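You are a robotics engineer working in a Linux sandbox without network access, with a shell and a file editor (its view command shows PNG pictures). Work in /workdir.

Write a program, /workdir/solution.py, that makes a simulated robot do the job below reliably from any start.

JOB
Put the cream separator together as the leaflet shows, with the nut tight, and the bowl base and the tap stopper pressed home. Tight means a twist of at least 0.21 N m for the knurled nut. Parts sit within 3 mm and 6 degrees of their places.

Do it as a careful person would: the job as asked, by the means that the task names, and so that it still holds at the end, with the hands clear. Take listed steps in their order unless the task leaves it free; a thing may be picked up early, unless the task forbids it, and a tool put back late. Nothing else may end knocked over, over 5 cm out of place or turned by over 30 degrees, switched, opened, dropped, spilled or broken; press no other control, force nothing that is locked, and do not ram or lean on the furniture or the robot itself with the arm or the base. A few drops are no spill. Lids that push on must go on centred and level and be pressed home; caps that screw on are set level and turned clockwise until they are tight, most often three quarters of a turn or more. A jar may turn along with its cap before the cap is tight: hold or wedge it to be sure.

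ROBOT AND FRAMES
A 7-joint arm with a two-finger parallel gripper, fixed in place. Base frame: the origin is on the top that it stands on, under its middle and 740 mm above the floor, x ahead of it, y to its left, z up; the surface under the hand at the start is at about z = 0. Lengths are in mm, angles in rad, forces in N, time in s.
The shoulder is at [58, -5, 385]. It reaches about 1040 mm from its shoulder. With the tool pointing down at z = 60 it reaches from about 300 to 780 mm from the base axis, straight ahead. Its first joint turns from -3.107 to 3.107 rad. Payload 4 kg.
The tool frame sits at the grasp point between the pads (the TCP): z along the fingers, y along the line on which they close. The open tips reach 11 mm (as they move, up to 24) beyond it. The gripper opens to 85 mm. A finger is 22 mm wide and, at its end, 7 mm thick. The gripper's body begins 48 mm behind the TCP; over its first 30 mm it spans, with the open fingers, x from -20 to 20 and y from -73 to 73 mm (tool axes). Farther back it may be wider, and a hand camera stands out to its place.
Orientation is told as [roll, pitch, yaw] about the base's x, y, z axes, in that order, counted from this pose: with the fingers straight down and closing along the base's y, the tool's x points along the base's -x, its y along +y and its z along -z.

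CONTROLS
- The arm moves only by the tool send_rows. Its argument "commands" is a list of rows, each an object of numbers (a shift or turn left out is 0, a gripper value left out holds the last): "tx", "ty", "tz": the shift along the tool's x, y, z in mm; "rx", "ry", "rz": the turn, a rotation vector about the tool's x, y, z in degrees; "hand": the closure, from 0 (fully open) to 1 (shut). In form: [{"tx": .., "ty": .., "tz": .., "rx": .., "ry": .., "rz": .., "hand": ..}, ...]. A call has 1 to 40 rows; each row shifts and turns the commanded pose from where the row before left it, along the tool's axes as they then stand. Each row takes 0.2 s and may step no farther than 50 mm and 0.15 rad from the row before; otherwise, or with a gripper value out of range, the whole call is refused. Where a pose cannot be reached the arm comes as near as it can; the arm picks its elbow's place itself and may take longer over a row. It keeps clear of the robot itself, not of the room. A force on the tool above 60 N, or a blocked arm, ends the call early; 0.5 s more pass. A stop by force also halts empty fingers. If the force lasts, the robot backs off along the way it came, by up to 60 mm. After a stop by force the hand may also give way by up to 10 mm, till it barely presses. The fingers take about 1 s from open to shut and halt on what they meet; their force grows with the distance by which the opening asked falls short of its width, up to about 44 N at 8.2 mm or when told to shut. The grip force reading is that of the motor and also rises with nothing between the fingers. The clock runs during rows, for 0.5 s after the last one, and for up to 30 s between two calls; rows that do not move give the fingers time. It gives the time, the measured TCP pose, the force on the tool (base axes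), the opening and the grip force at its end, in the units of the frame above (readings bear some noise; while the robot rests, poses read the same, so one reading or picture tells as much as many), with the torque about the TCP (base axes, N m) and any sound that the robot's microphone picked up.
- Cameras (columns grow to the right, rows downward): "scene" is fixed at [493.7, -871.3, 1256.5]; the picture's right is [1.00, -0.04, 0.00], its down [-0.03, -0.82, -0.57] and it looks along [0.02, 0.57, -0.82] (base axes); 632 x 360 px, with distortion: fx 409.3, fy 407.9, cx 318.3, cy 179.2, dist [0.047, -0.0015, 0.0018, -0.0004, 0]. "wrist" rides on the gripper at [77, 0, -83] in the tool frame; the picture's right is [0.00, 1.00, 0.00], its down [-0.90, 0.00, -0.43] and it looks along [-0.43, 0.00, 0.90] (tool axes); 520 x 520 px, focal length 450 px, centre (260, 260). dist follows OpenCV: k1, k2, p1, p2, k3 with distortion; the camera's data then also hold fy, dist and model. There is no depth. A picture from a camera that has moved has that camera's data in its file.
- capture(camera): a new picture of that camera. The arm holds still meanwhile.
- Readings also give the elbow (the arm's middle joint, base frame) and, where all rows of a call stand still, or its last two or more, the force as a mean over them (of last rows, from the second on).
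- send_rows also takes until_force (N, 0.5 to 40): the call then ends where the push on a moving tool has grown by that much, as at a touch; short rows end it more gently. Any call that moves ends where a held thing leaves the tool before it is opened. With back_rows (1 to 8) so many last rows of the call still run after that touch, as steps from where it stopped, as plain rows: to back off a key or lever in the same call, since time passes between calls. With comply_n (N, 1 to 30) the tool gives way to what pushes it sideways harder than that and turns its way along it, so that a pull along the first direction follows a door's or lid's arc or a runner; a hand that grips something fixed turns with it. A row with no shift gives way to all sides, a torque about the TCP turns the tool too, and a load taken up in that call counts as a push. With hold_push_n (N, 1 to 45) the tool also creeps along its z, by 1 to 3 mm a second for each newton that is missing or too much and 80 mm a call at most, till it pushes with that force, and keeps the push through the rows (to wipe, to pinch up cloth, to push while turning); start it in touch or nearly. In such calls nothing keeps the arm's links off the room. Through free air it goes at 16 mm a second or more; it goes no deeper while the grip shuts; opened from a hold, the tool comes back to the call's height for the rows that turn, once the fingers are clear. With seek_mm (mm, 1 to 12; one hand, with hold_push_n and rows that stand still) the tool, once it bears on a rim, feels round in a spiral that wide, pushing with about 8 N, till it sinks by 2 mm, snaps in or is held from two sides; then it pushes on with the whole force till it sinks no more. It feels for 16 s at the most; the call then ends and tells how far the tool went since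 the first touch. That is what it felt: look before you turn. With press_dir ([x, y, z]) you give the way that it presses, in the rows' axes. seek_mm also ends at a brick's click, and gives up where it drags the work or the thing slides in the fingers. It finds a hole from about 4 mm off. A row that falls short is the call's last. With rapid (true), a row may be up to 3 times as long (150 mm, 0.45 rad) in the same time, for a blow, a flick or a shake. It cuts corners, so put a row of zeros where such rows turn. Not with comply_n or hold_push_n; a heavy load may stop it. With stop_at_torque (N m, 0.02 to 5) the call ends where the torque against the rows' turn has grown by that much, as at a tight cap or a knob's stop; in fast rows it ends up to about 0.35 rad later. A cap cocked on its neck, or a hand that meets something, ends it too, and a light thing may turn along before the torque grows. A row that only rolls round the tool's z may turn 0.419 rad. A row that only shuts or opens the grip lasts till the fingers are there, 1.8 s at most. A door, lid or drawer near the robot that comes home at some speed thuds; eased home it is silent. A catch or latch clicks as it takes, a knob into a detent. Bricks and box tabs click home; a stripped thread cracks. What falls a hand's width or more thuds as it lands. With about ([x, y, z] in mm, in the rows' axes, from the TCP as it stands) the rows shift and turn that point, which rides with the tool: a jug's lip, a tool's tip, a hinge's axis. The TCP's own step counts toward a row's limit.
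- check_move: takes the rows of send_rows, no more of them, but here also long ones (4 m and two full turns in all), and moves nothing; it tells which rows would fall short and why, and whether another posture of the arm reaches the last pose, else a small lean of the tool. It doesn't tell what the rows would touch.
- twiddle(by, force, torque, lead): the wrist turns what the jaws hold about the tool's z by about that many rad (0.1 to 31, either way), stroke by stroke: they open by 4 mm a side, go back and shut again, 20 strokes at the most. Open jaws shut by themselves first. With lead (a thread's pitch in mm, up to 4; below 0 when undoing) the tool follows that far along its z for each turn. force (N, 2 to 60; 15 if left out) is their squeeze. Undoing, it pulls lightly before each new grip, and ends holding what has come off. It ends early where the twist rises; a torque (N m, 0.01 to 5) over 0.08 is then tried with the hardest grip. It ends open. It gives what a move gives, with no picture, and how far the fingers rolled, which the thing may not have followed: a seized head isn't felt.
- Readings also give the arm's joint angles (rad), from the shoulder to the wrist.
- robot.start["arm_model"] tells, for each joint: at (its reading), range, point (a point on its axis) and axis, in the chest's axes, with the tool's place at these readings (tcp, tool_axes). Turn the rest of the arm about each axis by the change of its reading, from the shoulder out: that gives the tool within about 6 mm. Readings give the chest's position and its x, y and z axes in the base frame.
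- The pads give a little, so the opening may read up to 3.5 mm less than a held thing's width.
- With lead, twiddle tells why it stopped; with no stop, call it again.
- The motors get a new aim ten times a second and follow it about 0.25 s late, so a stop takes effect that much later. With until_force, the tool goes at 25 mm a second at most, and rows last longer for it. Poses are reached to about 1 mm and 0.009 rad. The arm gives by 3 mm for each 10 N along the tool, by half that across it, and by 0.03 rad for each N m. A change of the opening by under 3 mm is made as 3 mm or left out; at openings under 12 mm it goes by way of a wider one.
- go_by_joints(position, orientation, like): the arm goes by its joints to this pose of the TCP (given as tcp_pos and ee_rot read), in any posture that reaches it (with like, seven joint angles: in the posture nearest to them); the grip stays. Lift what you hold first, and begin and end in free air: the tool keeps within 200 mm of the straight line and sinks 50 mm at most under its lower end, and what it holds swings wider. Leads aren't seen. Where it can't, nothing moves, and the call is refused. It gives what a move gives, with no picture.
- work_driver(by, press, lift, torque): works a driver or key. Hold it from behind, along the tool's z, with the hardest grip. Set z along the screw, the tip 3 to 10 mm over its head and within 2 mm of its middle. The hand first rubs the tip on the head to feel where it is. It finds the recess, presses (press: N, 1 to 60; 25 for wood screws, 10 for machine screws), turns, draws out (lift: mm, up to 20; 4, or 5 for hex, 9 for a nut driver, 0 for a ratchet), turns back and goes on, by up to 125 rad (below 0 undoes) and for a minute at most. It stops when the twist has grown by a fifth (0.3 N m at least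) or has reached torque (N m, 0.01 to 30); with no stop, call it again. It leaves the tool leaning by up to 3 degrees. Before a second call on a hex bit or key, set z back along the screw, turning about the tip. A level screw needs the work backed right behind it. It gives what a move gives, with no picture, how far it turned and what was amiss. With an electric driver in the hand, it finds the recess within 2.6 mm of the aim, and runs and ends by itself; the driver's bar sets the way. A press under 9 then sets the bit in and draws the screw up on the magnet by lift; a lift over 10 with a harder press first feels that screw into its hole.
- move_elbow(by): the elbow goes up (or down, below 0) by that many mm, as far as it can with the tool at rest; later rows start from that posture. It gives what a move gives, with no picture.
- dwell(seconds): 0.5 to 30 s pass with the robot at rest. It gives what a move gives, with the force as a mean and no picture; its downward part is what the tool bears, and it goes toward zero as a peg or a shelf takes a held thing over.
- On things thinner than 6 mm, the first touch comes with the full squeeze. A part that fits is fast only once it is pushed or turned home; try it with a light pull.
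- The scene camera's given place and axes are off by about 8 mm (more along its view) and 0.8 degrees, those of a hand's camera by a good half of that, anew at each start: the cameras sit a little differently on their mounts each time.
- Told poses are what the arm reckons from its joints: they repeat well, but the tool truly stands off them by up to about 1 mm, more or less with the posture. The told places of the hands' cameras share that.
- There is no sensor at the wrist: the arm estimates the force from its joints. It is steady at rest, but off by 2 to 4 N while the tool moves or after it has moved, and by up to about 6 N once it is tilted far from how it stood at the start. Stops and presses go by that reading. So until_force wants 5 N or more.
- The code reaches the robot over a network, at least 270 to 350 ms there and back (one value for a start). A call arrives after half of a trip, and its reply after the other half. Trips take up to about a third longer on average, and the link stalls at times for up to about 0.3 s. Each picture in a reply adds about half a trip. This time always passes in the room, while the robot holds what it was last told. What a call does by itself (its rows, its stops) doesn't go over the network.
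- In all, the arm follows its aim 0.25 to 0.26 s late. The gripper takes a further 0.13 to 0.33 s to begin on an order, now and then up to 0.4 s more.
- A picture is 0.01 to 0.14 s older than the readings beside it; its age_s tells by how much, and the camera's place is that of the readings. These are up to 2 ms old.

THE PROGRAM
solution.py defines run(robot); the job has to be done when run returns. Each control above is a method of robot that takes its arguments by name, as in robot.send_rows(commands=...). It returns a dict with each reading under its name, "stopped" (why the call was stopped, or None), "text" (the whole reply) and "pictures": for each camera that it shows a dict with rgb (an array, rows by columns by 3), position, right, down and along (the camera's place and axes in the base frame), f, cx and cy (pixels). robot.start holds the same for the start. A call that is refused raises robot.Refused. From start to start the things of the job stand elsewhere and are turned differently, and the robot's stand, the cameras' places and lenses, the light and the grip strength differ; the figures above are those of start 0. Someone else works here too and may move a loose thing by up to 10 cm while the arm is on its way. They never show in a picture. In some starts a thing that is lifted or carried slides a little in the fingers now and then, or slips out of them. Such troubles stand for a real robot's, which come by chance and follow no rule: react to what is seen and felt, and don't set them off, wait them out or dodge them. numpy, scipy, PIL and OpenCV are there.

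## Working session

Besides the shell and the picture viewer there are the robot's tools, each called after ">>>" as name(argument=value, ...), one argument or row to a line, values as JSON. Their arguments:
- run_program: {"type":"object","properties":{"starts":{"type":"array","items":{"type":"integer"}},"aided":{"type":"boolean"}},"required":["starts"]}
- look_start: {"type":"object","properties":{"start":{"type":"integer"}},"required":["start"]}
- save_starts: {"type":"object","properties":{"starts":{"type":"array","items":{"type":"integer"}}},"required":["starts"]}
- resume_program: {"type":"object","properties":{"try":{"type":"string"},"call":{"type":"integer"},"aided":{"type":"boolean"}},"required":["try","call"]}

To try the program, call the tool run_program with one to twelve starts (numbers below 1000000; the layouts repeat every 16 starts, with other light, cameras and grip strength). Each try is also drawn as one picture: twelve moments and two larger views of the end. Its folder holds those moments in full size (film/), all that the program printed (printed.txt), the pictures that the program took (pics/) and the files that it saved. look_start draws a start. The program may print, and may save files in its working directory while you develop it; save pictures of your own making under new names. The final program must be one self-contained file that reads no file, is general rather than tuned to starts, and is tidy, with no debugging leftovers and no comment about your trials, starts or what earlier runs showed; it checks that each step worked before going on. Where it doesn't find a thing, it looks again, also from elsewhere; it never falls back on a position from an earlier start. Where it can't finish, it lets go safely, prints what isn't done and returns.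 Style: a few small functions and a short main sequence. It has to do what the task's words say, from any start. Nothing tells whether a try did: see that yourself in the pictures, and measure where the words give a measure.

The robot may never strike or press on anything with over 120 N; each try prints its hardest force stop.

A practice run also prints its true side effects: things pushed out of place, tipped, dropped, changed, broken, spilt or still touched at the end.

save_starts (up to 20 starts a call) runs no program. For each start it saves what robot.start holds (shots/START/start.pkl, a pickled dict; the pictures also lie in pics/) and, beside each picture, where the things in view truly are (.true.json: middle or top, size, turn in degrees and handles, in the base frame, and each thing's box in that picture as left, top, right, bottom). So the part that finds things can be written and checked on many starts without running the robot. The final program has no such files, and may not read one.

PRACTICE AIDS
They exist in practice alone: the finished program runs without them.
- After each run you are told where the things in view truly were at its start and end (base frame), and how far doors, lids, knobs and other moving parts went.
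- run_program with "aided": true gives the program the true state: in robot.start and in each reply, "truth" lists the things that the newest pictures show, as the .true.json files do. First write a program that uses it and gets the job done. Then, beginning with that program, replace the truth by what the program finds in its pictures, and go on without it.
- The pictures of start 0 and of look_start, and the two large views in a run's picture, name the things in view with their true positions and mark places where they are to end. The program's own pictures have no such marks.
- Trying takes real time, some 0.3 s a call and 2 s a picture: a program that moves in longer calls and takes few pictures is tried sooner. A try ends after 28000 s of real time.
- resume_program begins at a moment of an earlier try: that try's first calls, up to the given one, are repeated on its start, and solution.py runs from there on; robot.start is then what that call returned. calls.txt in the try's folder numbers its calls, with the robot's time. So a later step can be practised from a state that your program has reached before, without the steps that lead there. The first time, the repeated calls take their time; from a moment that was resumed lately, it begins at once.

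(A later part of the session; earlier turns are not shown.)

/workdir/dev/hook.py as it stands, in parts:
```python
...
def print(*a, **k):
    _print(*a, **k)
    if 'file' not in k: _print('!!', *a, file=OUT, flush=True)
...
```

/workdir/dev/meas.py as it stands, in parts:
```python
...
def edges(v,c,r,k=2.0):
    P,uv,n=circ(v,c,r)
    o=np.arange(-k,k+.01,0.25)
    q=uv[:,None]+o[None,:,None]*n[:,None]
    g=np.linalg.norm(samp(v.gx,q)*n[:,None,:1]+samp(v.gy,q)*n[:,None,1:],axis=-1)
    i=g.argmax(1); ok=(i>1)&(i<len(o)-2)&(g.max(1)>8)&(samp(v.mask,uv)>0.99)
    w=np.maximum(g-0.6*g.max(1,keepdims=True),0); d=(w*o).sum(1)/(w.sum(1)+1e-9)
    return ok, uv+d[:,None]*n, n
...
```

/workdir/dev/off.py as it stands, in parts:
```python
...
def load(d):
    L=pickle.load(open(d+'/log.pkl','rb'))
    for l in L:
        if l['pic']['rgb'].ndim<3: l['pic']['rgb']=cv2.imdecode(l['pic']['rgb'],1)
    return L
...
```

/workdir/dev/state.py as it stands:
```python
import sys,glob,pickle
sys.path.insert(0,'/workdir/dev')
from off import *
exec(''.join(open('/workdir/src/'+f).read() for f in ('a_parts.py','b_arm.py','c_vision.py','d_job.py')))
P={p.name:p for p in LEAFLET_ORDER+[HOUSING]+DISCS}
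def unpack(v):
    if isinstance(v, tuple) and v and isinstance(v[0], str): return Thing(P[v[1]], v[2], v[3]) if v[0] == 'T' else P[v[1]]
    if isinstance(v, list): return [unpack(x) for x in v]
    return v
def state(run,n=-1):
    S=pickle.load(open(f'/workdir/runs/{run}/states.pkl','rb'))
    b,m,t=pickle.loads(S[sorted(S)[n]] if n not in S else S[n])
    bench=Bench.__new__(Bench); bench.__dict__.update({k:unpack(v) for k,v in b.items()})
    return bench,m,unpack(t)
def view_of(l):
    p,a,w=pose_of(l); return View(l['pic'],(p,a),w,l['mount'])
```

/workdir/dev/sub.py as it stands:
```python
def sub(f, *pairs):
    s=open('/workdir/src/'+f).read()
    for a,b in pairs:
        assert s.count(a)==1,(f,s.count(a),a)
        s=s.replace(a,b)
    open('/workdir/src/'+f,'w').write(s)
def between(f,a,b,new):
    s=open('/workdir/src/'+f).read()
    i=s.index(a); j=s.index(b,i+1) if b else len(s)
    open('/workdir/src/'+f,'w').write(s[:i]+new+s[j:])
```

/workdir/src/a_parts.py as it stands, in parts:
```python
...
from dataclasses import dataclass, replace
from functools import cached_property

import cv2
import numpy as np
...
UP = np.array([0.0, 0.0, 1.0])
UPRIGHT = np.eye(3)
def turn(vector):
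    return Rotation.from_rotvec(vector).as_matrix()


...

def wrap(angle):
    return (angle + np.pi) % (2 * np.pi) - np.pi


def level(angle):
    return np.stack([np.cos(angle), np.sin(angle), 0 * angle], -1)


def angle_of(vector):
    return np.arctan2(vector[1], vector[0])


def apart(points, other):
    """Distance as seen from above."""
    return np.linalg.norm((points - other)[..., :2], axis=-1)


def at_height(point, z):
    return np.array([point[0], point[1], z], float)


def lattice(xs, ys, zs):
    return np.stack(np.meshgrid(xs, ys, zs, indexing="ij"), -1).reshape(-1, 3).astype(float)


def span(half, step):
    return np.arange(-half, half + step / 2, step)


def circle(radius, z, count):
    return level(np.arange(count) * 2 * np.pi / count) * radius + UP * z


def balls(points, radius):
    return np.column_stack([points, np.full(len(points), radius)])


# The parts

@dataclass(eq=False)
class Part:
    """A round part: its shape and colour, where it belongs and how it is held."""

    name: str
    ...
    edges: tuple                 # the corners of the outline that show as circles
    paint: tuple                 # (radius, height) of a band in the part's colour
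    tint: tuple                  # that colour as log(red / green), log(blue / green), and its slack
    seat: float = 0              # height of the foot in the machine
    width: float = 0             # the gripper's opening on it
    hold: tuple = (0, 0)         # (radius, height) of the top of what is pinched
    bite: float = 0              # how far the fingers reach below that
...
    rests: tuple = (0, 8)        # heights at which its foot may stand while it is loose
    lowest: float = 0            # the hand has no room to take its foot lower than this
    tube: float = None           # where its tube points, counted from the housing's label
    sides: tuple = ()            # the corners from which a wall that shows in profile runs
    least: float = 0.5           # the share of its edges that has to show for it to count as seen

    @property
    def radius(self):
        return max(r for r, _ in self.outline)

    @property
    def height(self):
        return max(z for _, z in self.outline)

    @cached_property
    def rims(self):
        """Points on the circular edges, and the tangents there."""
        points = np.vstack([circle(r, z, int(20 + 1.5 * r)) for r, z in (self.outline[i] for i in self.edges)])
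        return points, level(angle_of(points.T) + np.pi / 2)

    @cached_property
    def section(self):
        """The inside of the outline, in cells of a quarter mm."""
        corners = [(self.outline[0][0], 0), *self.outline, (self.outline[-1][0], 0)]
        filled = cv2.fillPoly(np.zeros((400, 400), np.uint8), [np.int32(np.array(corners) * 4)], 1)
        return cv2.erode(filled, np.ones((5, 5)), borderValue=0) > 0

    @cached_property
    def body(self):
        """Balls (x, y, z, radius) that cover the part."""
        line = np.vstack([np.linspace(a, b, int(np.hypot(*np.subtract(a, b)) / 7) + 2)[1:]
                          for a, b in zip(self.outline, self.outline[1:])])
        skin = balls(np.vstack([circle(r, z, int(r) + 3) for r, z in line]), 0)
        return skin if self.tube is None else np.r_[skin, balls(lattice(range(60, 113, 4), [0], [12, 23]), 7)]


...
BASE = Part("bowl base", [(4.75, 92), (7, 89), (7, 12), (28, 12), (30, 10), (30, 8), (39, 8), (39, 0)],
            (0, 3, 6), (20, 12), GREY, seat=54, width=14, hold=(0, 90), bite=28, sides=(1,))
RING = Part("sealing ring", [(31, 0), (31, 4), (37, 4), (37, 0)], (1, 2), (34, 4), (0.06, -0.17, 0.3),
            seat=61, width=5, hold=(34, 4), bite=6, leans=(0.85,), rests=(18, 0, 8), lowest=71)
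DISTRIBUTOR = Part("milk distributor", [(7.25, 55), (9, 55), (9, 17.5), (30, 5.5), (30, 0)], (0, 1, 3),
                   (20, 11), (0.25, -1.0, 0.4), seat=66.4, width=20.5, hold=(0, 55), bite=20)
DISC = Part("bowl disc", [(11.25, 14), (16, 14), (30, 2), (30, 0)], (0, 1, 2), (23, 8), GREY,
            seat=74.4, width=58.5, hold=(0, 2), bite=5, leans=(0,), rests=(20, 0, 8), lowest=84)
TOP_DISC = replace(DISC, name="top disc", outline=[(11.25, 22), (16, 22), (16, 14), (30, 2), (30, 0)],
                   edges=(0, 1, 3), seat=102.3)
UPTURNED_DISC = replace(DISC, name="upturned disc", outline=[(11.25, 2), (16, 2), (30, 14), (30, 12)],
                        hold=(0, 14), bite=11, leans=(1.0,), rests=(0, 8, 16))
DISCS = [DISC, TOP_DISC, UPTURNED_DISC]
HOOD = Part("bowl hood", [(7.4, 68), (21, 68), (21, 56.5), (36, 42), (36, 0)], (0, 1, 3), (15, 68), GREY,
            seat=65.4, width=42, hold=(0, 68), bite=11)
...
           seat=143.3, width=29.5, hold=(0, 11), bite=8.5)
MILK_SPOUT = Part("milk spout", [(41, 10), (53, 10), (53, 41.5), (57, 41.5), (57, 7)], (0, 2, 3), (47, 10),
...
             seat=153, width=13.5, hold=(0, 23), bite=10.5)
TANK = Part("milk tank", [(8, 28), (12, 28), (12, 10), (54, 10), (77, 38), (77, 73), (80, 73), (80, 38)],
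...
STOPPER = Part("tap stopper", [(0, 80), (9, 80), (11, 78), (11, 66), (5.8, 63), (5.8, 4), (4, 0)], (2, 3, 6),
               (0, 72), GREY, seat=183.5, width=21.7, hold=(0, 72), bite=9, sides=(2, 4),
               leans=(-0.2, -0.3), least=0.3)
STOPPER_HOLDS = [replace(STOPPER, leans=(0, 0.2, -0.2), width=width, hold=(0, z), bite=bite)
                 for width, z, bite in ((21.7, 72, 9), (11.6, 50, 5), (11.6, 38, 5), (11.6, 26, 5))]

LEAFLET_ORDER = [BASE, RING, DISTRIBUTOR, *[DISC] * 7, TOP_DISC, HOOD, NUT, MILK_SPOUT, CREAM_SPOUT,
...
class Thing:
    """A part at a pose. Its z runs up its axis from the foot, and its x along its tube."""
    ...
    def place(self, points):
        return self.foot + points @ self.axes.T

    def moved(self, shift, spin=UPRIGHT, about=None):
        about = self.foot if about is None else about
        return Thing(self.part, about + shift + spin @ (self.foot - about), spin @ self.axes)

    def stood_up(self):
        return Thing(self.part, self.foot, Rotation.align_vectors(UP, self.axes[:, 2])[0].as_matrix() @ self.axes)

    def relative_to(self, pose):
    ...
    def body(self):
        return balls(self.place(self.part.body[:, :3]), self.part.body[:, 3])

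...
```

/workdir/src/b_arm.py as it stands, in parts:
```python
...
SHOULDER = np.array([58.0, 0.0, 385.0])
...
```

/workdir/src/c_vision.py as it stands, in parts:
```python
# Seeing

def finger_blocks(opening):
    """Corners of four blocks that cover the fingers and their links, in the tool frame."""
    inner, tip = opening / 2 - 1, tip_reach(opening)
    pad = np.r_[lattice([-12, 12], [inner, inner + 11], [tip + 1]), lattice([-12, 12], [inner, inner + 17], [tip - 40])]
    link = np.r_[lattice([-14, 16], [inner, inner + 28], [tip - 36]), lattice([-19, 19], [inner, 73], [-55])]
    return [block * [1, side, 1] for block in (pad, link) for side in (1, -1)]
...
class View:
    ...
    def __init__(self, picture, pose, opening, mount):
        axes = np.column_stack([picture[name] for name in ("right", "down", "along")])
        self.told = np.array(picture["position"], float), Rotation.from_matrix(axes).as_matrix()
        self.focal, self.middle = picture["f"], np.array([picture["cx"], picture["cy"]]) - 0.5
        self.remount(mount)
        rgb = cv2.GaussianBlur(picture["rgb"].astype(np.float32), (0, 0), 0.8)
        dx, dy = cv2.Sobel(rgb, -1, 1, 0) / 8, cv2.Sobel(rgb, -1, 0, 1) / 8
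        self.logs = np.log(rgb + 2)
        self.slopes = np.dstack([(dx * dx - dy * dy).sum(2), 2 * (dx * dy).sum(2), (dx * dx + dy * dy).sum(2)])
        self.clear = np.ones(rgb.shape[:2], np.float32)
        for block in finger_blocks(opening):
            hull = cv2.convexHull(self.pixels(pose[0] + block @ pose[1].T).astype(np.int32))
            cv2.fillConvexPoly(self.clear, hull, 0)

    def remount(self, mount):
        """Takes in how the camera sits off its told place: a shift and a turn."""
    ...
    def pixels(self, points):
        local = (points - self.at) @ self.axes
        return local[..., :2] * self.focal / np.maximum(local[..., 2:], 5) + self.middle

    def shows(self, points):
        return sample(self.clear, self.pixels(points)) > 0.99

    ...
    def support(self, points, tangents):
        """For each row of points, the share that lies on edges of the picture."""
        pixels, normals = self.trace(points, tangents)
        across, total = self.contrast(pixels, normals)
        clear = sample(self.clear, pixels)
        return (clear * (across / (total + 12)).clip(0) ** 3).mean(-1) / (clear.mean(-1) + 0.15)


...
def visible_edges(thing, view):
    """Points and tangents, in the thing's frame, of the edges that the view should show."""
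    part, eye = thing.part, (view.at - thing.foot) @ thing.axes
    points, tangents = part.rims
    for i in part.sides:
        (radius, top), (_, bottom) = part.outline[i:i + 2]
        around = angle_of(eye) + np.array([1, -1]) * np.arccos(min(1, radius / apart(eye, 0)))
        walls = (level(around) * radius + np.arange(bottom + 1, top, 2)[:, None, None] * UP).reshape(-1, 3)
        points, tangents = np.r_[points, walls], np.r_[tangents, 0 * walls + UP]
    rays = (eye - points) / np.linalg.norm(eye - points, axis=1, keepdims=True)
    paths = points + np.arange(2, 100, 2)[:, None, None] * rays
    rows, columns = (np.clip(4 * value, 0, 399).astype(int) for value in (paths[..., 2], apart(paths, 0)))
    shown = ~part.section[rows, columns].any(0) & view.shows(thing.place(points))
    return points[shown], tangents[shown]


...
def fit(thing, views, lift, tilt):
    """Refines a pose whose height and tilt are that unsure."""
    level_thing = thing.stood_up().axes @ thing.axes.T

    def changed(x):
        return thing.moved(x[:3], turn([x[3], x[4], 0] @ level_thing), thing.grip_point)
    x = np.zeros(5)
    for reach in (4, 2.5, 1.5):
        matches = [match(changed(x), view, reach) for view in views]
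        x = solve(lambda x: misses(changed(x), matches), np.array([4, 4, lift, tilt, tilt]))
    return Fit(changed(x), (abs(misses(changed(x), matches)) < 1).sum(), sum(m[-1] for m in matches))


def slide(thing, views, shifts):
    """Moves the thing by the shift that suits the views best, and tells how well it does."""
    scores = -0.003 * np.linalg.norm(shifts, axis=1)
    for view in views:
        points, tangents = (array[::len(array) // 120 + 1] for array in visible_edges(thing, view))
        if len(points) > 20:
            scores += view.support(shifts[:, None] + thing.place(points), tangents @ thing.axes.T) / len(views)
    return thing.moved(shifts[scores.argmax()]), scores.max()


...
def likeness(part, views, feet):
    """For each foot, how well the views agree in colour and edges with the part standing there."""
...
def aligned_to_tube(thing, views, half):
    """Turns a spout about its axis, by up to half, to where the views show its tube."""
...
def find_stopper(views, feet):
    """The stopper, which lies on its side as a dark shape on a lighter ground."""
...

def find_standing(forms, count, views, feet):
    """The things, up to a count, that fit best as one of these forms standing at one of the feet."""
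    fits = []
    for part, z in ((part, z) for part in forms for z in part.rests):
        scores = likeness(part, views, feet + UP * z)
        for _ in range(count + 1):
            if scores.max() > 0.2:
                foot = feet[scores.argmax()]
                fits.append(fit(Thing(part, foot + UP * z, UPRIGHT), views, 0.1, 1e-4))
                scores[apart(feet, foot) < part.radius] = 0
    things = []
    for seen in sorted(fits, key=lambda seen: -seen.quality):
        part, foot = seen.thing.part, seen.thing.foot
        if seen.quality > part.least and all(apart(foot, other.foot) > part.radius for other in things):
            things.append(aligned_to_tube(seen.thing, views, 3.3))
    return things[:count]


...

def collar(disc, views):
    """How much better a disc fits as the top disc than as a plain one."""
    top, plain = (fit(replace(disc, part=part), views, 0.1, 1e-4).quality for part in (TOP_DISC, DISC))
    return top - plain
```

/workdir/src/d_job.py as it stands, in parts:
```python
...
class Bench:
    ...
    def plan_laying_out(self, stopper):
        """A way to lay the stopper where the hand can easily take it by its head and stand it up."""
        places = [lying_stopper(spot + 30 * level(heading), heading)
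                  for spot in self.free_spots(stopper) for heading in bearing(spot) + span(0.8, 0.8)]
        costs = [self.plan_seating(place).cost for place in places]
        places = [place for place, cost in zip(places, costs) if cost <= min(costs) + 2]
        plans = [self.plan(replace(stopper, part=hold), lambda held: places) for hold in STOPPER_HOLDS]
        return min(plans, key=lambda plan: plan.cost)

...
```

```bash
cd /workdir; cp -r src src_v3; python3 - <<'P'
import sys; sys.path.insert(0,'dev')
from sub import sub, between
sub('a_parts.py',
("from functools import cached_property\n","from functools import cached_property\nfrom itertools import combinations_with_replacement, islice, product\n"),
('''def wrap(angle):''','''def axes_along(axis):
    return Rotation.align_vectors(axis, UP)[0].as_matrix()


def wrap(angle):'''),
('''    rests: tuple = (0, 8) ''','''    waists: tuple = ()           # (width, height, bite) of other holds, for when it lies askew
    rests: tuple = (0, 8) '''),
('''    @cached_property
    def rims(self):
        """Points on the circular edges, and the tangents there."""
        points = np.vstack([circle(r, z, int(20 + 1.5 * r)) for r, z in (self.outline[i] for i in self.edges)])
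        return points, level(angle_of(points.T) + np.pi / 2)
''','''    @property
    def steady(self):
        """The tilt from which it still settles on its foot."""
        return 0.85 * np.arctan2(self.radius, self.body[:, 2].mean())

    @property
    def other_holds(self):
        waists = self.waists or [(self.width, self.hold[1], self.bite)]
        return [replace(self, width=width, hold=(self.hold[0], z), bite=bite, leans=LEANS) for width, z, bite in waists]

    @cached_property
    def rims(self):
        return rings([self.outline[i] for i in self.edges])

    @cached_property
    def underside(self):
        return rings([self.outline[-1], *[(r, 0) for r, _ in self.outline[:1] if r]])
'''),
('''def balls(points, radius):''','''def rings(corners):
    """Points on circles of these radii and heights, and the tangents there."""
    points = np.vstack([circle(r, z, int(20 + 1.5 * r)) for r, z in corners])
    return points, level(angle_of(points.T) + np.pi / 2)


def balls(points, radius):'''),
('''# The parts

''','''# The parts

LEANS = span(1.2, 0.2)


'''),
("bite=28, sides=(1,))","bite=28, sides=(1,),\n            waists=[(14, 55, 9)])"),
("hold=(0, 55), bite=20)","hold=(0, 55), bite=20,\n                   waists=[(20.5, 42, 9)])"),
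("rests=(20, 0, 8), lowest=84)","rests=(20, 0, 8), lowest=84,\n            waists=[(58.5, 1, 8)])"),
("hold=(0, 14), bite=11, leans=(1.0,), rests=(0, 8, 16))","hold=(0, 14), waists=[(58.5, 13, 10)], rests=(0, 8, 16), upturned=True)"),
("    least: float = 0.5           # the share of its edges that has to show for it to count as seen\n","    least: float = 0.5           # the share of its edges that has to show for it to count as seen\n    upturned: bool = False       # this is its shape when it stands on its head\n"),
("hold=(0, 68), bite=11)","hold=(0, 68), bite=11, waists=[(42, 62, 9), (72, 30, 9)])"),
("hold=(0, 11), bite=8.5)","hold=(0, 11), bite=8.5, waists=[(29.5, 5.5, 4)])"),
("hold=(0, 23), bite=10.5)","hold=(0, 23), bite=10.5, waists=[(50, 5.5, 4)])"),
('''               leans=(-0.2, -0.3), least=0.3)
STOPPER_HOLDS = [replace(STOPPER, leans=(0, 0.2, -0.2), width=width, hold=(0, z), bite=bite)
                 for width, z, bite in ((21.7, 72, 9), (11.6, 50, 5), (11.6, 38, 5), (11.6, 26, 5))]
''','''               leans=(-0.2, -0.3), least=0.3, waists=[(21.7, 72, 9), (11.6, 50, 5), (11.6, 38, 5), (11.6, 26, 5)])
'''),
('''        return Thing(self.part, self.foot, Rotation.align_vectors(UP, self.axes[:, 2])[0].as_matrix() @ self.axes)
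''','''        """With its axis straight up or down, whichever is nearer."""
        return self.moved(0, axes_along(self.axes[:, 2] * np.sign(self.axes[2, 2])).T)

    def laid_at(self, spot):
        return self.moved(at_height(spot - self.middle, -self.bottom))
'''),
('''    @property
    def lies(self):
        return self.axes[2, 2] < 0.5
''','''    @property
    def tilt(self):
        """The angle by which it has to tip to stand the right way up."""
        return np.arccos(np.clip(-self.axes[2, 2] if self.part.upturned else self.axes[2, 2], -1, 1))

    @property
    def is_level(self):
        return np.sin(self.tilt) < 0.12

    @property
    def middle(self):
        return self.place(UP * self.part.height / 2)

    @property
    def bottom(self):
        return self.foot[2] + min(0, (self.part.body[:, :3] @ self.axes[2]).min())
'''))

sub('c_vision.py',
('''            cv2.fillConvexPoly(self.clear, hull, 0)
''','''            cv2.fillConvexPoly(self.clear, hull, 0)
        self.edges = np.nonzero(cv2.Canny(rgb.astype(np.uint8), 25, 60, L2gradient=True) * self.clear)
'''),
('''    points, tangents = part.rims
    for i in part.sides:''','''    points, tangents = part.rims if eye[2] > 0 else np.hstack([part.rims, part.underside])
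    for i in part.sides:'''),
('''    scores = -0.003 * np.linalg.norm(shifts, axis=1)
    for view in views:
        points, tangents = (array[::len(array) // 120 + 1] for array in visible_edges(thing, view))
        if len(points) > 20:
            scores += view.support(shifts[:, None] + thing.place(points), tangents @ thing.axes.T) / len(views)
    return thing.moved(shifts[scores.argmax()]), scores.max()
''','''    scores = []
    for view in views:
        points, tangents = (array[::len(array) // 120 + 1] for array in visible_edges(thing, view))
        if len(points) > 20:
            scores.append(view.support(shifts[:, None] + thing.place(points), tangents @ thing.axes.T))
    scores = sum(scores) / max(len(scores), 1) - 0.003 * np.linalg.norm(shifts, axis=1)
    return thing.moved(shifts[scores.argmax()]), scores.max()
'''),
('''    level_thing = thing.stood_up().axes @ thing.axes.T

    def changed(x):
        return thing.moved(x[:3], turn([x[3], x[4], 0] @ level_thing), thing.grip_point)
''','''    def changed(x):
        return thing.moved(x[:3], turn(thing.axes[:, :2] @ x[3:]), thing.grip_point)
'''))
between('c_vision.py','def find_standing(','def collar(','''def fits_standing(part, count, views, feet):
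    """Fits of the part standing at the likeliest feet, for each height that it may rest at."""
    for z in part.rests:
        scores = likeness(part, views, feet + UP * z)
        for _ in range(count + 1):
            if scores.max() > 0.2:
                foot = feet[scores.argmax()]
                yield fit(Thing(part, foot + UP * z, UPRIGHT), views, 0.1, 1e-4)
                scores[apart(feet, foot) < part.radius] = 0


def spaced(things, gap, count):
    """The first of the things that keep a gap from those before them."""
    kept = []
    for thing in things:
        if len(kept) < count and all(np.linalg.norm(thing.middle - other.middle) > gap for other in kept):
            kept.append(thing)
    return kept


def circles_in(view, radius, count):
    """Centres and normals of circles of that radius, at any tilt, that edge points from all round vote for."""
    facing = np.arctan2(*view.slopes[view.edges].T[1::-1]) / 2
    rays = np.column_stack([(np.transpose(view.edges[::-1]) - view.middle) / view.focal, np.ones(len(facing))])
    rays, planes = (np.r_[v, -v] @ view.axes.T for v in (rays, np.cross(rays, level(facing + np.pi / 2))))
    sectors = (np.r_[facing, facing + np.pi] * 4 / np.pi + 8).astype(int) % 8
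    best, circles = np.zeros((260, 260), np.float32), np.zeros((260 * 260, 2, 3))
    for normal, z in product(NORMALS, (20, 70, 150)):
        out = np.cross(np.cross(normal, planes), normal)
        out *= radius / np.linalg.norm(out, axis=1, keepdims=True)
        centres = view.at + out + rays * ((z - view.at[2] - out[:, 2]) / rays[:, 2])[:, None]
        cells = np.ravel_multi_index((view.pixels(centres) / 2).astype(int).T, best.shape, mode="clip")
        votes = np.bincount(cells * 8 + sectors, minlength=best.size * 8).astype(np.float32)
        votes = np.sqrt(cv2.blur(votes.reshape(260, 260, 8), (3, 3))).sum(2).ravel()[cells]
        better = (votes > best.flat[cells]) & view.shows(centres)
        best.flat[cells[better]], circles[cells[better], 0], circles[cells[better], 1] = votes[better], centres[better], normal
    peaks = best * (best == cv2.dilate(best, np.ones((11, 11))))
    return circles[np.argsort(-peaks.ravel())[:count]]


def poses_on(circle, part, view):
    """The poses of a part that would show its rim as this circle, which the view cannot tell from its mirror."""
    centre, normal = circle
    back = (view.at - centre) / np.linalg.norm(view.at - centre)
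    heights = [z for r, z in part.outline if r == part.radius]
    for axis in (normal, -normal, 2 * (normal @ back) * back - normal, normal - 2 * (normal @ back) * back):
        if axis @ back > 0 or part not in DISCS:
            yield Thing(part, centre - axis * (max(heights) if axis @ back > 0 else min(heights)), axes_along(axis))


def fits_askew(forms, count, views, known):
    """Fits of a fallen part, which may rest at any height and tilt."""
    tries = []
    for view in views:
        for ring in circles_in(view, forms[0].radius, count + 5):
            along = np.outer(span(0.12, 0.008), ring[0] - view.at)
            for thing in (thing for part in forms for thing in poses_on(ring, part, view)):
                thing, _ = slide(thing, views, along)
                tries.append(slide(thing, views, lattice(span(2, 1), span(2, 1), [0])))
    tries = [thing for thing, _ in sorted(tries, key=lambda result: -result[1])
             if thing.bottom > -10 and all(apart(thing.middle, other.foot) > 15 for other in known)]
    return [fit(fit(thing, views, 5, 0.1).thing, views, 5, 0.1) for thing in spaced(tries, 3, 3 * count + 20)]


def find_things(views, parts, housing, pegs=(), lost=None):
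    """Finds the parts round the housing, the large ones first. Bare pegs are shaped like the nut."""
    feet = housing.place(lattice(np.arange(-270, 320, 2.5), span(620, 2.5), [0])) * [1, 1, 0]
    feet = feet[(apart(feet, SHOULDER) > 160) & (apart(feet, housing.foot) > 75)]
    kinds = [DISC if part is TOP_DISC else part for part in parts]
    things = []
    for part in sorted(dict.fromkeys(kinds), key=lambda part: -part.radius * (part is not RING)):
        if part is STOPPER:
            things += find_stopper(views, feet[::2])
            continue
        forms, count = [part, UPTURNED_DISC] if part is DISC else [part], kinds.count(part)
        ranked = [(seen.quality, seen.thing) for form in forms for seen in fits_standing(form, count, views, feet)]
        if lost is part or lost is TOP_DISC and part is DISC:
            ranked += [(seen.quality - 0.06, seen.thing) for seen in fits_askew(forms, count, views, [housing, *things])]
        found = [thing for quality, thing in sorted(ranked, key=lambda pair: -pair[0]) if quality > part.least
                 and (part is not NUT or all(apart(thing.middle, peg) > 24 for peg in pegs))]
        for thing in spaced(found, 0.8 * part.radius, count):
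            things.append(aligned_to_tube(thing, views, 3.3))
            feet = feet[apart(feet, thing.foot) > part.radius + 5]
    discs = [thing for thing in things if thing.part is DISC]
    if discs and TOP_DISC in parts:
        max(discs, key=lambda disc: collar(disc, views)).part = TOP_DISC
    return things


''')
sub('c_vision.py',('''# Seeing

''','''# Seeing

NORMALS = [level(heading) * np.sin(tilt) + UP * np.cos(tilt) for tilt in np.arange(0, 1.6, 0.17)
           for heading in np.arange(0, 2 * np.pi, 0.17 / max(np.sin(tilt), 0.01))]


'''))
P
cat dev/sub.py; cat > tmp/a.py <<'P'
exec(open('/workdir/dev/state.py').read())
for d,i,x in pickle.load(open('tmp/cases.pkl','rb'))[int(sys.argv[1])::2]:
    if x['centre'][2]<0: continue
    L=pickle.load(open(d+'/log.pkl','rb')); V=[]; c0=np.array(x['centre'])
    S=pickle.load(open(d+'/states.pkl','rb')); n=max(k for k in S if k<=L[i]['call']); b,m,todo=state(d[5:],n)
    for l in L[i:i+8]:
        l['pic']['rgb']=cv2.imdecode(l['pic']['rgb'],1); V.append(view_of(l))
    t0=time.time(); T=find_things(V,todo,b.housing,b.rack[b.rack[:,3]==14,:3],todo[0]); t0=time.time()-t0
    print(d[5:],i,x['name'],x['tilt'],f"{t0:.0f}s {len(T)}/{len(todo)}",[(t.part.name,(t.middle-c0).round(),round(np.degrees(t.tilt)),round(fit(t,V,1,.01).quality,2)) for t in T if t.tilt>0.003 or np.linalg.norm(t.middle-c0)<25],flush=True)
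P
sed -i 's/STOPPER_HOLDS\]/STOPPER.other_holds]/' src/d_job.py
export OMP_NUM_THREADS=1 OPENBLAS_NUM_THREADS=1; (python3 tmp/a.py 0 > tmp/o0 & python3 tmp/a.py 1 > tmp/o1; wait); cat tmp/o0 tmp/o1 | sed 's/np.float[0-9]*//g; s/array//g'
```

```text
def sub(f, *pairs):
    s=open('/workdir/src/'+f).read()
    for a,b in pairs:
        assert s.count(a)==1,(f,s.count(a),a)
        s=s.replace(a,b)
    open('/workdir/src/'+f,'w').write(s)
def between(f,a,b,new):
    s=open('/workdir/src/'+f).read()
    i=s.index(a); j=s.index(b,i+1) if b else len(s)
    open('/workdir/src/'+f,'w').write(s[:i]+new+s[j:])Traceback (most recent call last):
  File "/workdir/tmp/a.py", line 8, in <module>
    t0=time.time(); T=find_things(V,todo,b.housing,b.rack[b.rack[:,3]==14,:3],todo[0]); t0=time.time()-t0
                                                   ^^^^^^
AttributeError: 'Bench' object has no attribute 'rack'. Did you mean: 'stack'?
Traceback (most recent call last):
  File "/workdir/tmp/a.py", line 8, in <module>
    t0=time.time(); T=find_things(V,todo,b.housing,b.rack[b.rack[:,3]==14,:3],todo[0]); t0=time.time()-t0
                                                   ^^^^^^
AttributeError: 'Bench' object has no attribute 'rack'. Did you mean: 'stack'?
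```

```bash
cd /workdir; ls; wc -l src/*.py; cat src/a_parts.py
```

```text
data
dev
pics
runs
shots
solution.py
src
src_v1
src_v2
src_v3
start0
tmp
  252 src/a_parts.py
  146 src/b_arm.py
  386 src/c_vision.py
  486 src/d_job.py
 1270 total
"""Puts the cream separator together, finding each part with the hand's camera.

Lengths are in mm and angles in rad. A pose is a point and a matrix of axes, in the base frame.
"""
from contextlib import suppress
from dataclasses import dataclass, replace
from functools import cached_property
from itertools import combinations_with_replacement, islice, product

import cv2
import numpy as np
from scipy.optimize import least_squares
from scipy.spatial.transform import Rotation


class Trouble(Exception):
    """A step went wrong."""


# Geometry

UP = np.array([0.0, 0.0, 1.0])
UPRIGHT = np.eye(3)


def turn(vector):
    return Rotation.from_rotvec(vector).as_matrix()


def turn_of(matrix):
    return Rotation.from_matrix(matrix).as_rotvec()


def axes_along(axis):
    return Rotation.align_vectors(axis, UP)[0].as_matrix()


def wrap(angle):
    return (angle + np.pi) % (2 * np.pi) - np.pi


def level(angle):
    return np.stack([np.cos(angle), np.sin(angle), 0 * angle], -1)


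def angle_of(vector):
    return np.arctan2(vector[1], vector[0])


def apart(points, other):
    """Distance as seen from above."""
    return np.linalg.norm((points - other)[..., :2], axis=-1)


def at_height(point, z):
    return np.array([point[0], point[1], z], float)


def lattice(xs, ys, zs):
    return np.stack(np.meshgrid(xs, ys, zs, indexing="ij"), -1).reshape(-1, 3).astype(float)


def span(half, step):
    return np.arange(-half, half + step / 2, step)


def circle(radius, z, count):
    return level(np.arange(count) * 2 * np.pi / count) * radius + UP * z


def rings(corners):
    """Points on circles of these radii and heights, and the tangents there."""
    points = np.vstack([circle(r, z, int(20 + 1.5 * r)) for r, z in corners])
    return points, level(angle_of(points.T) + np.pi / 2)


def balls(points, radius):
    return np.column_stack([points, np.full(len(points), radius)])


# The parts

LEANS = span(1.2, 0.2)


@dataclass(eq=False)
class Part:
    """A round part: its shape and colour, where it belongs and how it is held."""

    name: str
    outline: list                # (radius, height) of the upper side, from the axis outward
    edges: tuple                 # the corners of the outline that show as circles
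    paint: tuple                 # (radius, height) of a band in the part's colour
    tint: tuple                  # that colour as log(red / green), log(blue / green), and its slack
    seat: float = 0              # height of the foot in the machine
    width: float = 0             # the gripper's opening on it
    hold: tuple = (0, 0)         # (radius, height) of the top of what is pinched
    bite: float = 0              # how far the fingers reach below that
    leans: tuple = (0, 0.15, 0.3, 0.45, 0.6, 0.8, -0.15, -0.3)
    waists: tuple = ()           # (width, height, bite) of other holds, for when it lies askew
    rests: tuple = (0, 8)        # heights at which its foot may stand while it is loose
    lowest: float = 0            # the hand has no room to take its foot lower than this
    tube: float = None           # where its tube points, counted from the housing's label
    sides: tuple = ()            # the corners from which a wall that shows in profile runs
    least: float = 0.5           # the share of its edges that has to show for it to count as seen
    upturned: bool = False       # this is its shape when it stands on its head

    @property
    def radius(self):
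        return max(r for r, _ in self.outline)

    @property
    def height(self):
        return max(z for _, z in self.outline)

    @property
    def steady(self):
        """The tilt from which it still settles on its foot."""
        return 0.85 * np.arctan2(self.radius, self.body[:, 2].mean())

    @property
    def other_holds(self):
        waists = self.waists or [(self.width, self.hold[1], self.bite)]
        return [replace(self, width=width, hold=(self.hold[0], z), bite=bite, leans=LEANS) for width, z, bite in waists]

    @cached_property
    def rims(self):
        return rings([self.outline[i] for i in self.edges])

    @cached_property
    def underside(self):
        return rings([self.outline[-1], *[(r, 0) for r, _ in self.outline[:1] if r]])

    @cached_property
    def section(self):
        """The inside of the outline, in cells of a quarter mm."""
        corners = [(self.outline[0][0], 0), *self.outline, (self.outline[-1][0], 0)]
        filled = cv2.fillPoly(np.zeros((400, 400), np.uint8), [np.int32(np.array(corners) * 4)], 1)
        return cv2.erode(filled, np.ones((5, 5)), borderValue=0) > 0

    @cached_property
    def body(self):
        """Balls (x, y, z, radius) that cover the part."""
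        line = np.vstack([np.linspace(a, b, int(np.hypot(*np.subtract(a, b)) / 7) + 2)[1:]
                          for a, b in zip(self.outline, self.outline[1:])])
        skin = balls(np.vstack([circle(r, z, int(r) + 3) for r, z in line]), 0)
        return skin if self.tube is None else np.r_[skin, balls(lattice(range(60, 113, 4), [0], [12, 23]), 7)]


GREY = (0.03, -0.12, 0.27)
HOUSING = Part("housing", [(3, 65), (5, 63), (5, 53), (14, 53), (14, 50), (53.5, 50), (53.5, 78), (57, 78),
                           (60, 8), (70, 8), (70, 0)], (3, 6, 7, 9), (35, 50), (0.5, -0.15, 0.35))
BASE = Part("bowl base", [(4.75, 92), (7, 89), (7, 12), (28, 12), (30, 10), (30, 8), (39, 8), (39, 0)],
            (0, 3, 6), (20, 12), GREY, seat=54, width=14, hold=(0, 90), bite=28, sides=(1,),
            waists=[(14, 55, 9)])
RING = Part("sealing ring", [(31, 0), (31, 4), (37, 4), (37, 0)], (1, 2), (34, 4), (0.06, -0.17, 0.3),
            seat=61, width=5, hold=(34, 4), bite=6, leans=(0.85,), rests=(18, 0, 8), lowest=71)
DISTRIBUTOR = Part("milk distributor", [(7.25, 55), (9, 55), (9, 17.5), (30, 5.5), (30, 0)], (0, 1, 3),
                   (20, 11), (0.25, -1.0, 0.4), seat=66.4, width=20.5, hold=(0, 55), bite=20,
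                   waists=[(20.5, 42, 9)])
DISC = Part("bowl disc", [(11.25, 14), (16, 14), (30, 2), (30, 0)], (0, 1, 2), (23, 8), GREY,
            seat=74.4, width=58.5, hold=(0, 2), bite=5, leans=(0,), rests=(20, 0, 8), lowest=84,
            waists=[(58.5, 1, 8)])
TOP_DISC = replace(DISC, name="top disc", outline=[(11.25, 22), (16, 22), (16, 14), (30, 2), (30, 0)],
                   edges=(0, 1, 3), seat=102.3)
UPTURNED_DISC = replace(DISC, name="upturned disc", outline=[(11.25, 2), (16, 2), (30, 14), (30, 12)],
                        hold=(0, 14), waists=[(58.5, 13, 10)], rests=(0, 8, 16), upturned=True)
DISCS = [DISC, TOP_DISC, UPTURNED_DISC]
HOOD = Part("bowl hood", [(7.4, 68), (21, 68), (21, 56.5), (36, 42), (36, 0)], (0, 1, 3), (15, 68), GREY,
            seat=65.4, width=42, hold=(0, 68), bite=11, waists=[(42, 62, 9), (72, 30, 9)])
NUT = Part("knurled nut", [(7.5, 11), (14.2, 11), (14.2, 0)], (0, 1), (11, 11), (0.15, -0.6, 0.7),
           seat=143.3, width=29.5, hold=(0, 11), bite=8.5, waists=[(29.5, 5.5, 4)])
MILK_SPOUT = Part("milk spout", [(41, 10), (53, 10), (53, 41.5), (57, 41.5), (57, 7)], (0, 2, 3), (47, 10),
                  (-0.23, 0.17, 0.28), seat=71, width=5, hold=(55, 41.5), bite=20, tube=np.radians(-60))
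CREAM_SPOUT = Part("cream spout", [(33.5, 10.5), (53, 10.5), (53, 45), (57, 45), (57, 7)], (0, 2, 3), (44, 10.5),
                   (0.14, -0.75, 0.35), seat=105.5, width=5, hold=(55, 45), bite=22, tube=np.radians(75))
CHAMBER = Part("float chamber", [(0, 10), (26.5, 10), (26.5, 18), (29.5, 18), (29.5, 10), (53, 10), (53, 37),
                                 (57, 37), (57, 7)], (2, 3, 6, 7), (41, 10), GREY,
               seat=143, width=5, hold=(55, 37), bite=19)
FLOAT = Part("float", [(0, 23), (6.3, 23), (6.3, 11), (25, 11), (25, 0)], (1, 3), (17, 11), (0.36, -0.44, 0.38),
             seat=153, width=13.5, hold=(0, 23), bite=10.5, waists=[(50, 5.5, 4)])
TANK = Part("milk tank", [(8, 28), (12, 28), (12, 10), (54, 10), (77, 38), (77, 73), (80, 73), (80, 38)],
            (0, 1, 3, 5, 6), (35, 10), GREY, seat=173, width=5, hold=(78.5, 73), bite=25)
STOPPER = Part("tap stopper", [(0, 80), (9, 80), (11, 78), (11, 66), (5.8, 63), (5.8, 4), (4, 0)], (2, 3, 6),
               (0, 72), GREY, seat=183.5, width=21.7, hold=(0, 72), bite=9, sides=(2, 4),
               leans=(-0.2, -0.3), least=0.3, waists=[(21.7, 72, 9), (11.6, 50, 5), (11.6, 38, 5), (11.6, 26, 5)])

LEAFLET_ORDER = [BASE, RING, DISTRIBUTOR, *[DISC] * 7, TOP_DISC, HOOD, NUT, MILK_SPOUT, CREAM_SPOUT,
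                 CHAMBER, FLOAT, TANK, STOPPER]
DISC_PITCH = 3.95
NUT_TIGHT_SEAT = 133.5


@dataclass(eq=False)
class Thing:
    """A part at a pose. Its z runs up its axis from the foot, and its x along its tube."""

    part: Part
    foot: np.ndarray
    axes: np.ndarray

    def place(self, points):
        return self.foot + points @ self.axes.T

    def moved(self, shift, spin=UPRIGHT, about=None):
        about = self.foot if about is None else about
        return Thing(self.part, about + shift + spin @ (self.foot - about), spin @ self.axes)

    def stood_up(self):
        """With its axis straight up or down, whichever is nearer."""
        return self.moved(0, axes_along(self.axes[:, 2] * np.sign(self.axes[2, 2])).T)

    def laid_at(self, spot):
        return self.moved(at_height(spot - self.middle, -self.bottom))

    def relative_to(self, pose):
        return Thing(self.part, (self.foot - pose[0]) @ pose[1], pose[1].T @ self.axes)

    def carried_to(self, pose):
        return Thing(self.part, pose[0] + pose[1] @ self.foot, pose[1] @ self.axes)

    @property
    def tilt(self):
        """The angle by which it has to tip to stand the right way up."""
        return np.arccos(np.clip(-self.axes[2, 2] if self.part.upturned else self.axes[2, 2], -1, 1))

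    @property
    def is_level(self):
        return np.sin(self.tilt) < 0.12

    @property
    def middle(self):
        return self.place(UP * self.part.height / 2)

    @property
    def bottom(self):
        return self.foot[2] + min(0, (self.part.body[:, :3] @ self.axes[2]).min())

    @property
    def is_flat(self):
        """Its rim lies so close to the ground that the finger tips have to touch that."""
        return self.foot[2] < 12 and self.part.bite > self.part.hold[1]

    @property
    def body(self):
        return balls(self.place(self.part.body[:, :3]), self.part.body[:, 3])

    @property
    def grip_point(self):
        return self.place(UP * self.part.hold[1])
```

```bash
cd /workdir; cat src/b_arm.py
```

```text
# The arm

FLIP = np.diag([1.0, -1.0, -1.0])
SHOULDER = np.array([58.0, 0.0, 385.0])
UPPER_ARM, FOREARM, HAND = 421.0, 314.0, 309.5
HOME = np.array([520.0, 0.0, 380.0])
HOME_JOINTS = [0, 0.3, 0, 1.6, 0, 1.25, 0]
CAMERA_AT = np.array([77.0, 0.0, -83.0])
CAMERA_ALONG = np.array([-0.43, 0.0, 0.9])


def bearing(point):
    return angle_of(point - SHOULDER)


def tool_axes(heading, lean=0.0, roll=0.0):
    """The camera's side faces the heading; the fingers lean toward it."""
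    return Rotation.from_euler("ZYX", [heading, -lean, roll]).as_matrix() @ FLIP


def tool_angles(axes):
    (xx, _, _), (yx, _, _), (zx, zy, zz) = axes @ FLIP
    return np.array([np.arctan2(yx, xx), np.arcsin(np.clip(zx, -1, 1)), np.arctan2(zy, zz)])


def tip_reach(opening):
    """How far the finger tips stand beyond the TCP."""
    return np.sqrt(57.5**2 - (opening / 2 - 5.5) ** 2) - 33


def strain(point, axes):
    """How awkward a pose is for the arm with its elbow up; infinite where it is out of reach."""
    wrist = point - HAND * axes[:, 2] - SHOULDER
    stretch, out = np.linalg.norm(wrist), level(angle_of(wrist))
    swing = wrap(tool_angles(axes)[0] - bearing(point))
    if not 255 < stretch < 722 or abs(swing) > 2.7 or apart(wrist, 0) < 150:
        return np.inf
    bend = np.arccos((stretch**2 + FOREARM**2 - UPPER_ARM**2) / (2 * stretch * FOREARM))
    pitch = np.arcsin(wrist[2] / stretch) - bend
    forearm = out * np.cos(pitch) + UP * np.sin(pitch)
    hinge = np.cross(forearm, axes[:, 2])
    hinge = hinge * np.sign(hinge @ np.cross(UP, out) + 0.5 * np.linalg.norm(hinge))
    flex, roll = np.arccos(forearm @ axes[:, 2]), np.arctan2(hinge @ axes[:, 0], -hinge @ axes[:, 1])
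    if flex > 1.9 or abs(roll) > 2.75:
        return np.inf
    return (0.1 * swing**2 + max(0, abs(roll) - 2.3) * 3 + max(0, flex - 1.5) * 2
            + max(0, stretch - 680) / 20 + max(0, 300 - stretch) / 30)


def between(start, end, step, swing=0.0):
    """Poses on the straight way to the end. The hand turns the way round that its last joint allows."""
    first, last = tool_angles(start[1]), tool_angles(end[1])
    first[0] = bearing(start[0]) + swing + wrap(first[0] - bearing(start[0]) - swing)
    last[0] = bearing(end[0]) + wrap(last[0] - bearing(end[0]))
    count = int(max(np.linalg.norm(end[0] - start[0]), np.abs(last - first).sum() * step / 0.14) / step) + 1
    return [(start[0] + u * (end[0] - start[0]), tool_axes(*first + u * (last - first)))
            for u in np.arange(1, count + 1) / count]


def viewpoint(target, distance, swing, leans):
    """The first pose in reach from which the camera has the target in its clear field."""
    for lean in leans:
        axes = tool_axes(bearing(target) + swing, lean)
        point = target - axes @ (CAMERA_AT + distance * (CAMERA_ALONG + [0.1, 0, 0]))
        if strain(point, axes) < 3:
            return point, axes
    return None


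class Arm:
    def __init__(self, robot):
        self.robot, self.sounds = robot, ""
        self.note(robot.start)
        self.aim, self.asked, self.load = self.pose, self.opening, None

    def note(self, reply):
        self.reply, self.opening = reply, reply["gripper_width"]
        self.point = np.array(reply["tcp_pos"], float)
        self.axes = Rotation.from_euler("xyz", reply["ee_rot"]).as_matrix() @ np.diag([-1.0, 1.0, -1.0])
        self.pose = self.point, self.axes
        self.sounds += str(reply.get("heard") or "")
        return reply

    def send(self, point, axes=None, step=40, **options):
        """Heads straight for a pose, and tells whether the arm got there."""
        axes = self.aim[1] if axes is None else axes
        poses = [self.aim, *between(self.aim, (point, axes), step, self.reply["joint angles"][6] / 2)]
        names = "tx", "ty", "tz", "rx", "ry", "rz"
        rows = [dict(zip(names, np.r_[a.T @ (q - p), np.degrees(turn_of(a.T @ b))].tolist()))
                for (p, a), (q, b) in zip(poses, poses[1:])]
        for i in range(0, len(rows), 40):
            if self.note(self.robot.send_rows(commands=rows[i:i + 40], **options))["stopped"]:
                break
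        off, askew = self.point - point, turn_of(self.axes @ axes.T)
        there = np.linalg.norm(off) < 2.5 and np.linalg.norm(askew) < 0.025 and not self.reply["stopped"]
        share = 0.25 if there else 1
        self.aim = point + share * off, turn(share * askew) @ axes
        if self.load is not None and self.opening < self.load - 3:
            self.load = None
            raise Trouble("it slipped out of the fingers")
        return there

    def move(self, point, axes=None, step=40):
        axes = self.aim[1] if axes is None else axes
        if not any(self.send(point, axes, step) for _ in range(3)):
            raise Trouble("the arm did not get where it was sent")

    def rise(self, z):
        if z > self.point[2] + 2:
            self.move(at_height(self.aim[0], z), step=20)

    def clear_off(self):
        """Takes the hand well up and to the middle, and brings the elbow back over the arm."""
        self.send(at_height(self.aim[0], max(self.point[2], HOME[2])), step=20)
        self.send(HOME, tool_axes(0))
        if self.is_wound:
            with suppress(self.robot.Refused):
                self.note(self.robot.go_by_joints(position=HOME.tolist(), orientation=[0, 0, np.pi], like=HOME_JOINTS))
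                self.aim = self.pose

    @property
    def is_wound(self):
        """The elbow has drifted aside, where the first joint runs out of its range."""
        return abs(self.reply["joint angles"][2]) > 1.2

    def grip(self, opening):
        opening = np.clip(opening, 0, 85)
        self.load = None
        if opening != self.asked:
            self.note(self.robot.send_rows(commands=[{"hand": float(1 - opening / 85)}]))
            self.asked = opening

    def roll(self, swing, sink=0.0, **options):
        """Rolls the upright hand to a heading counted from its bearing, and then sinks it a little."""
        angle = float(np.degrees(wrap(tool_angles(self.axes)[0] - bearing(self.point)) - swing))
        count = int(abs(angle) / 23) + 1
        self.note(self.robot.send_rows(commands=[{"rz": angle / count}] * count + [{"tz": sink}], **options))
        self.aim = self.pose
        return not self.reply["stopped"]

    def twiddle(self, **options):
        self.note(self.robot.twiddle(**options))
        self.aim, self.asked = self.pose, None
        return self.reply
```

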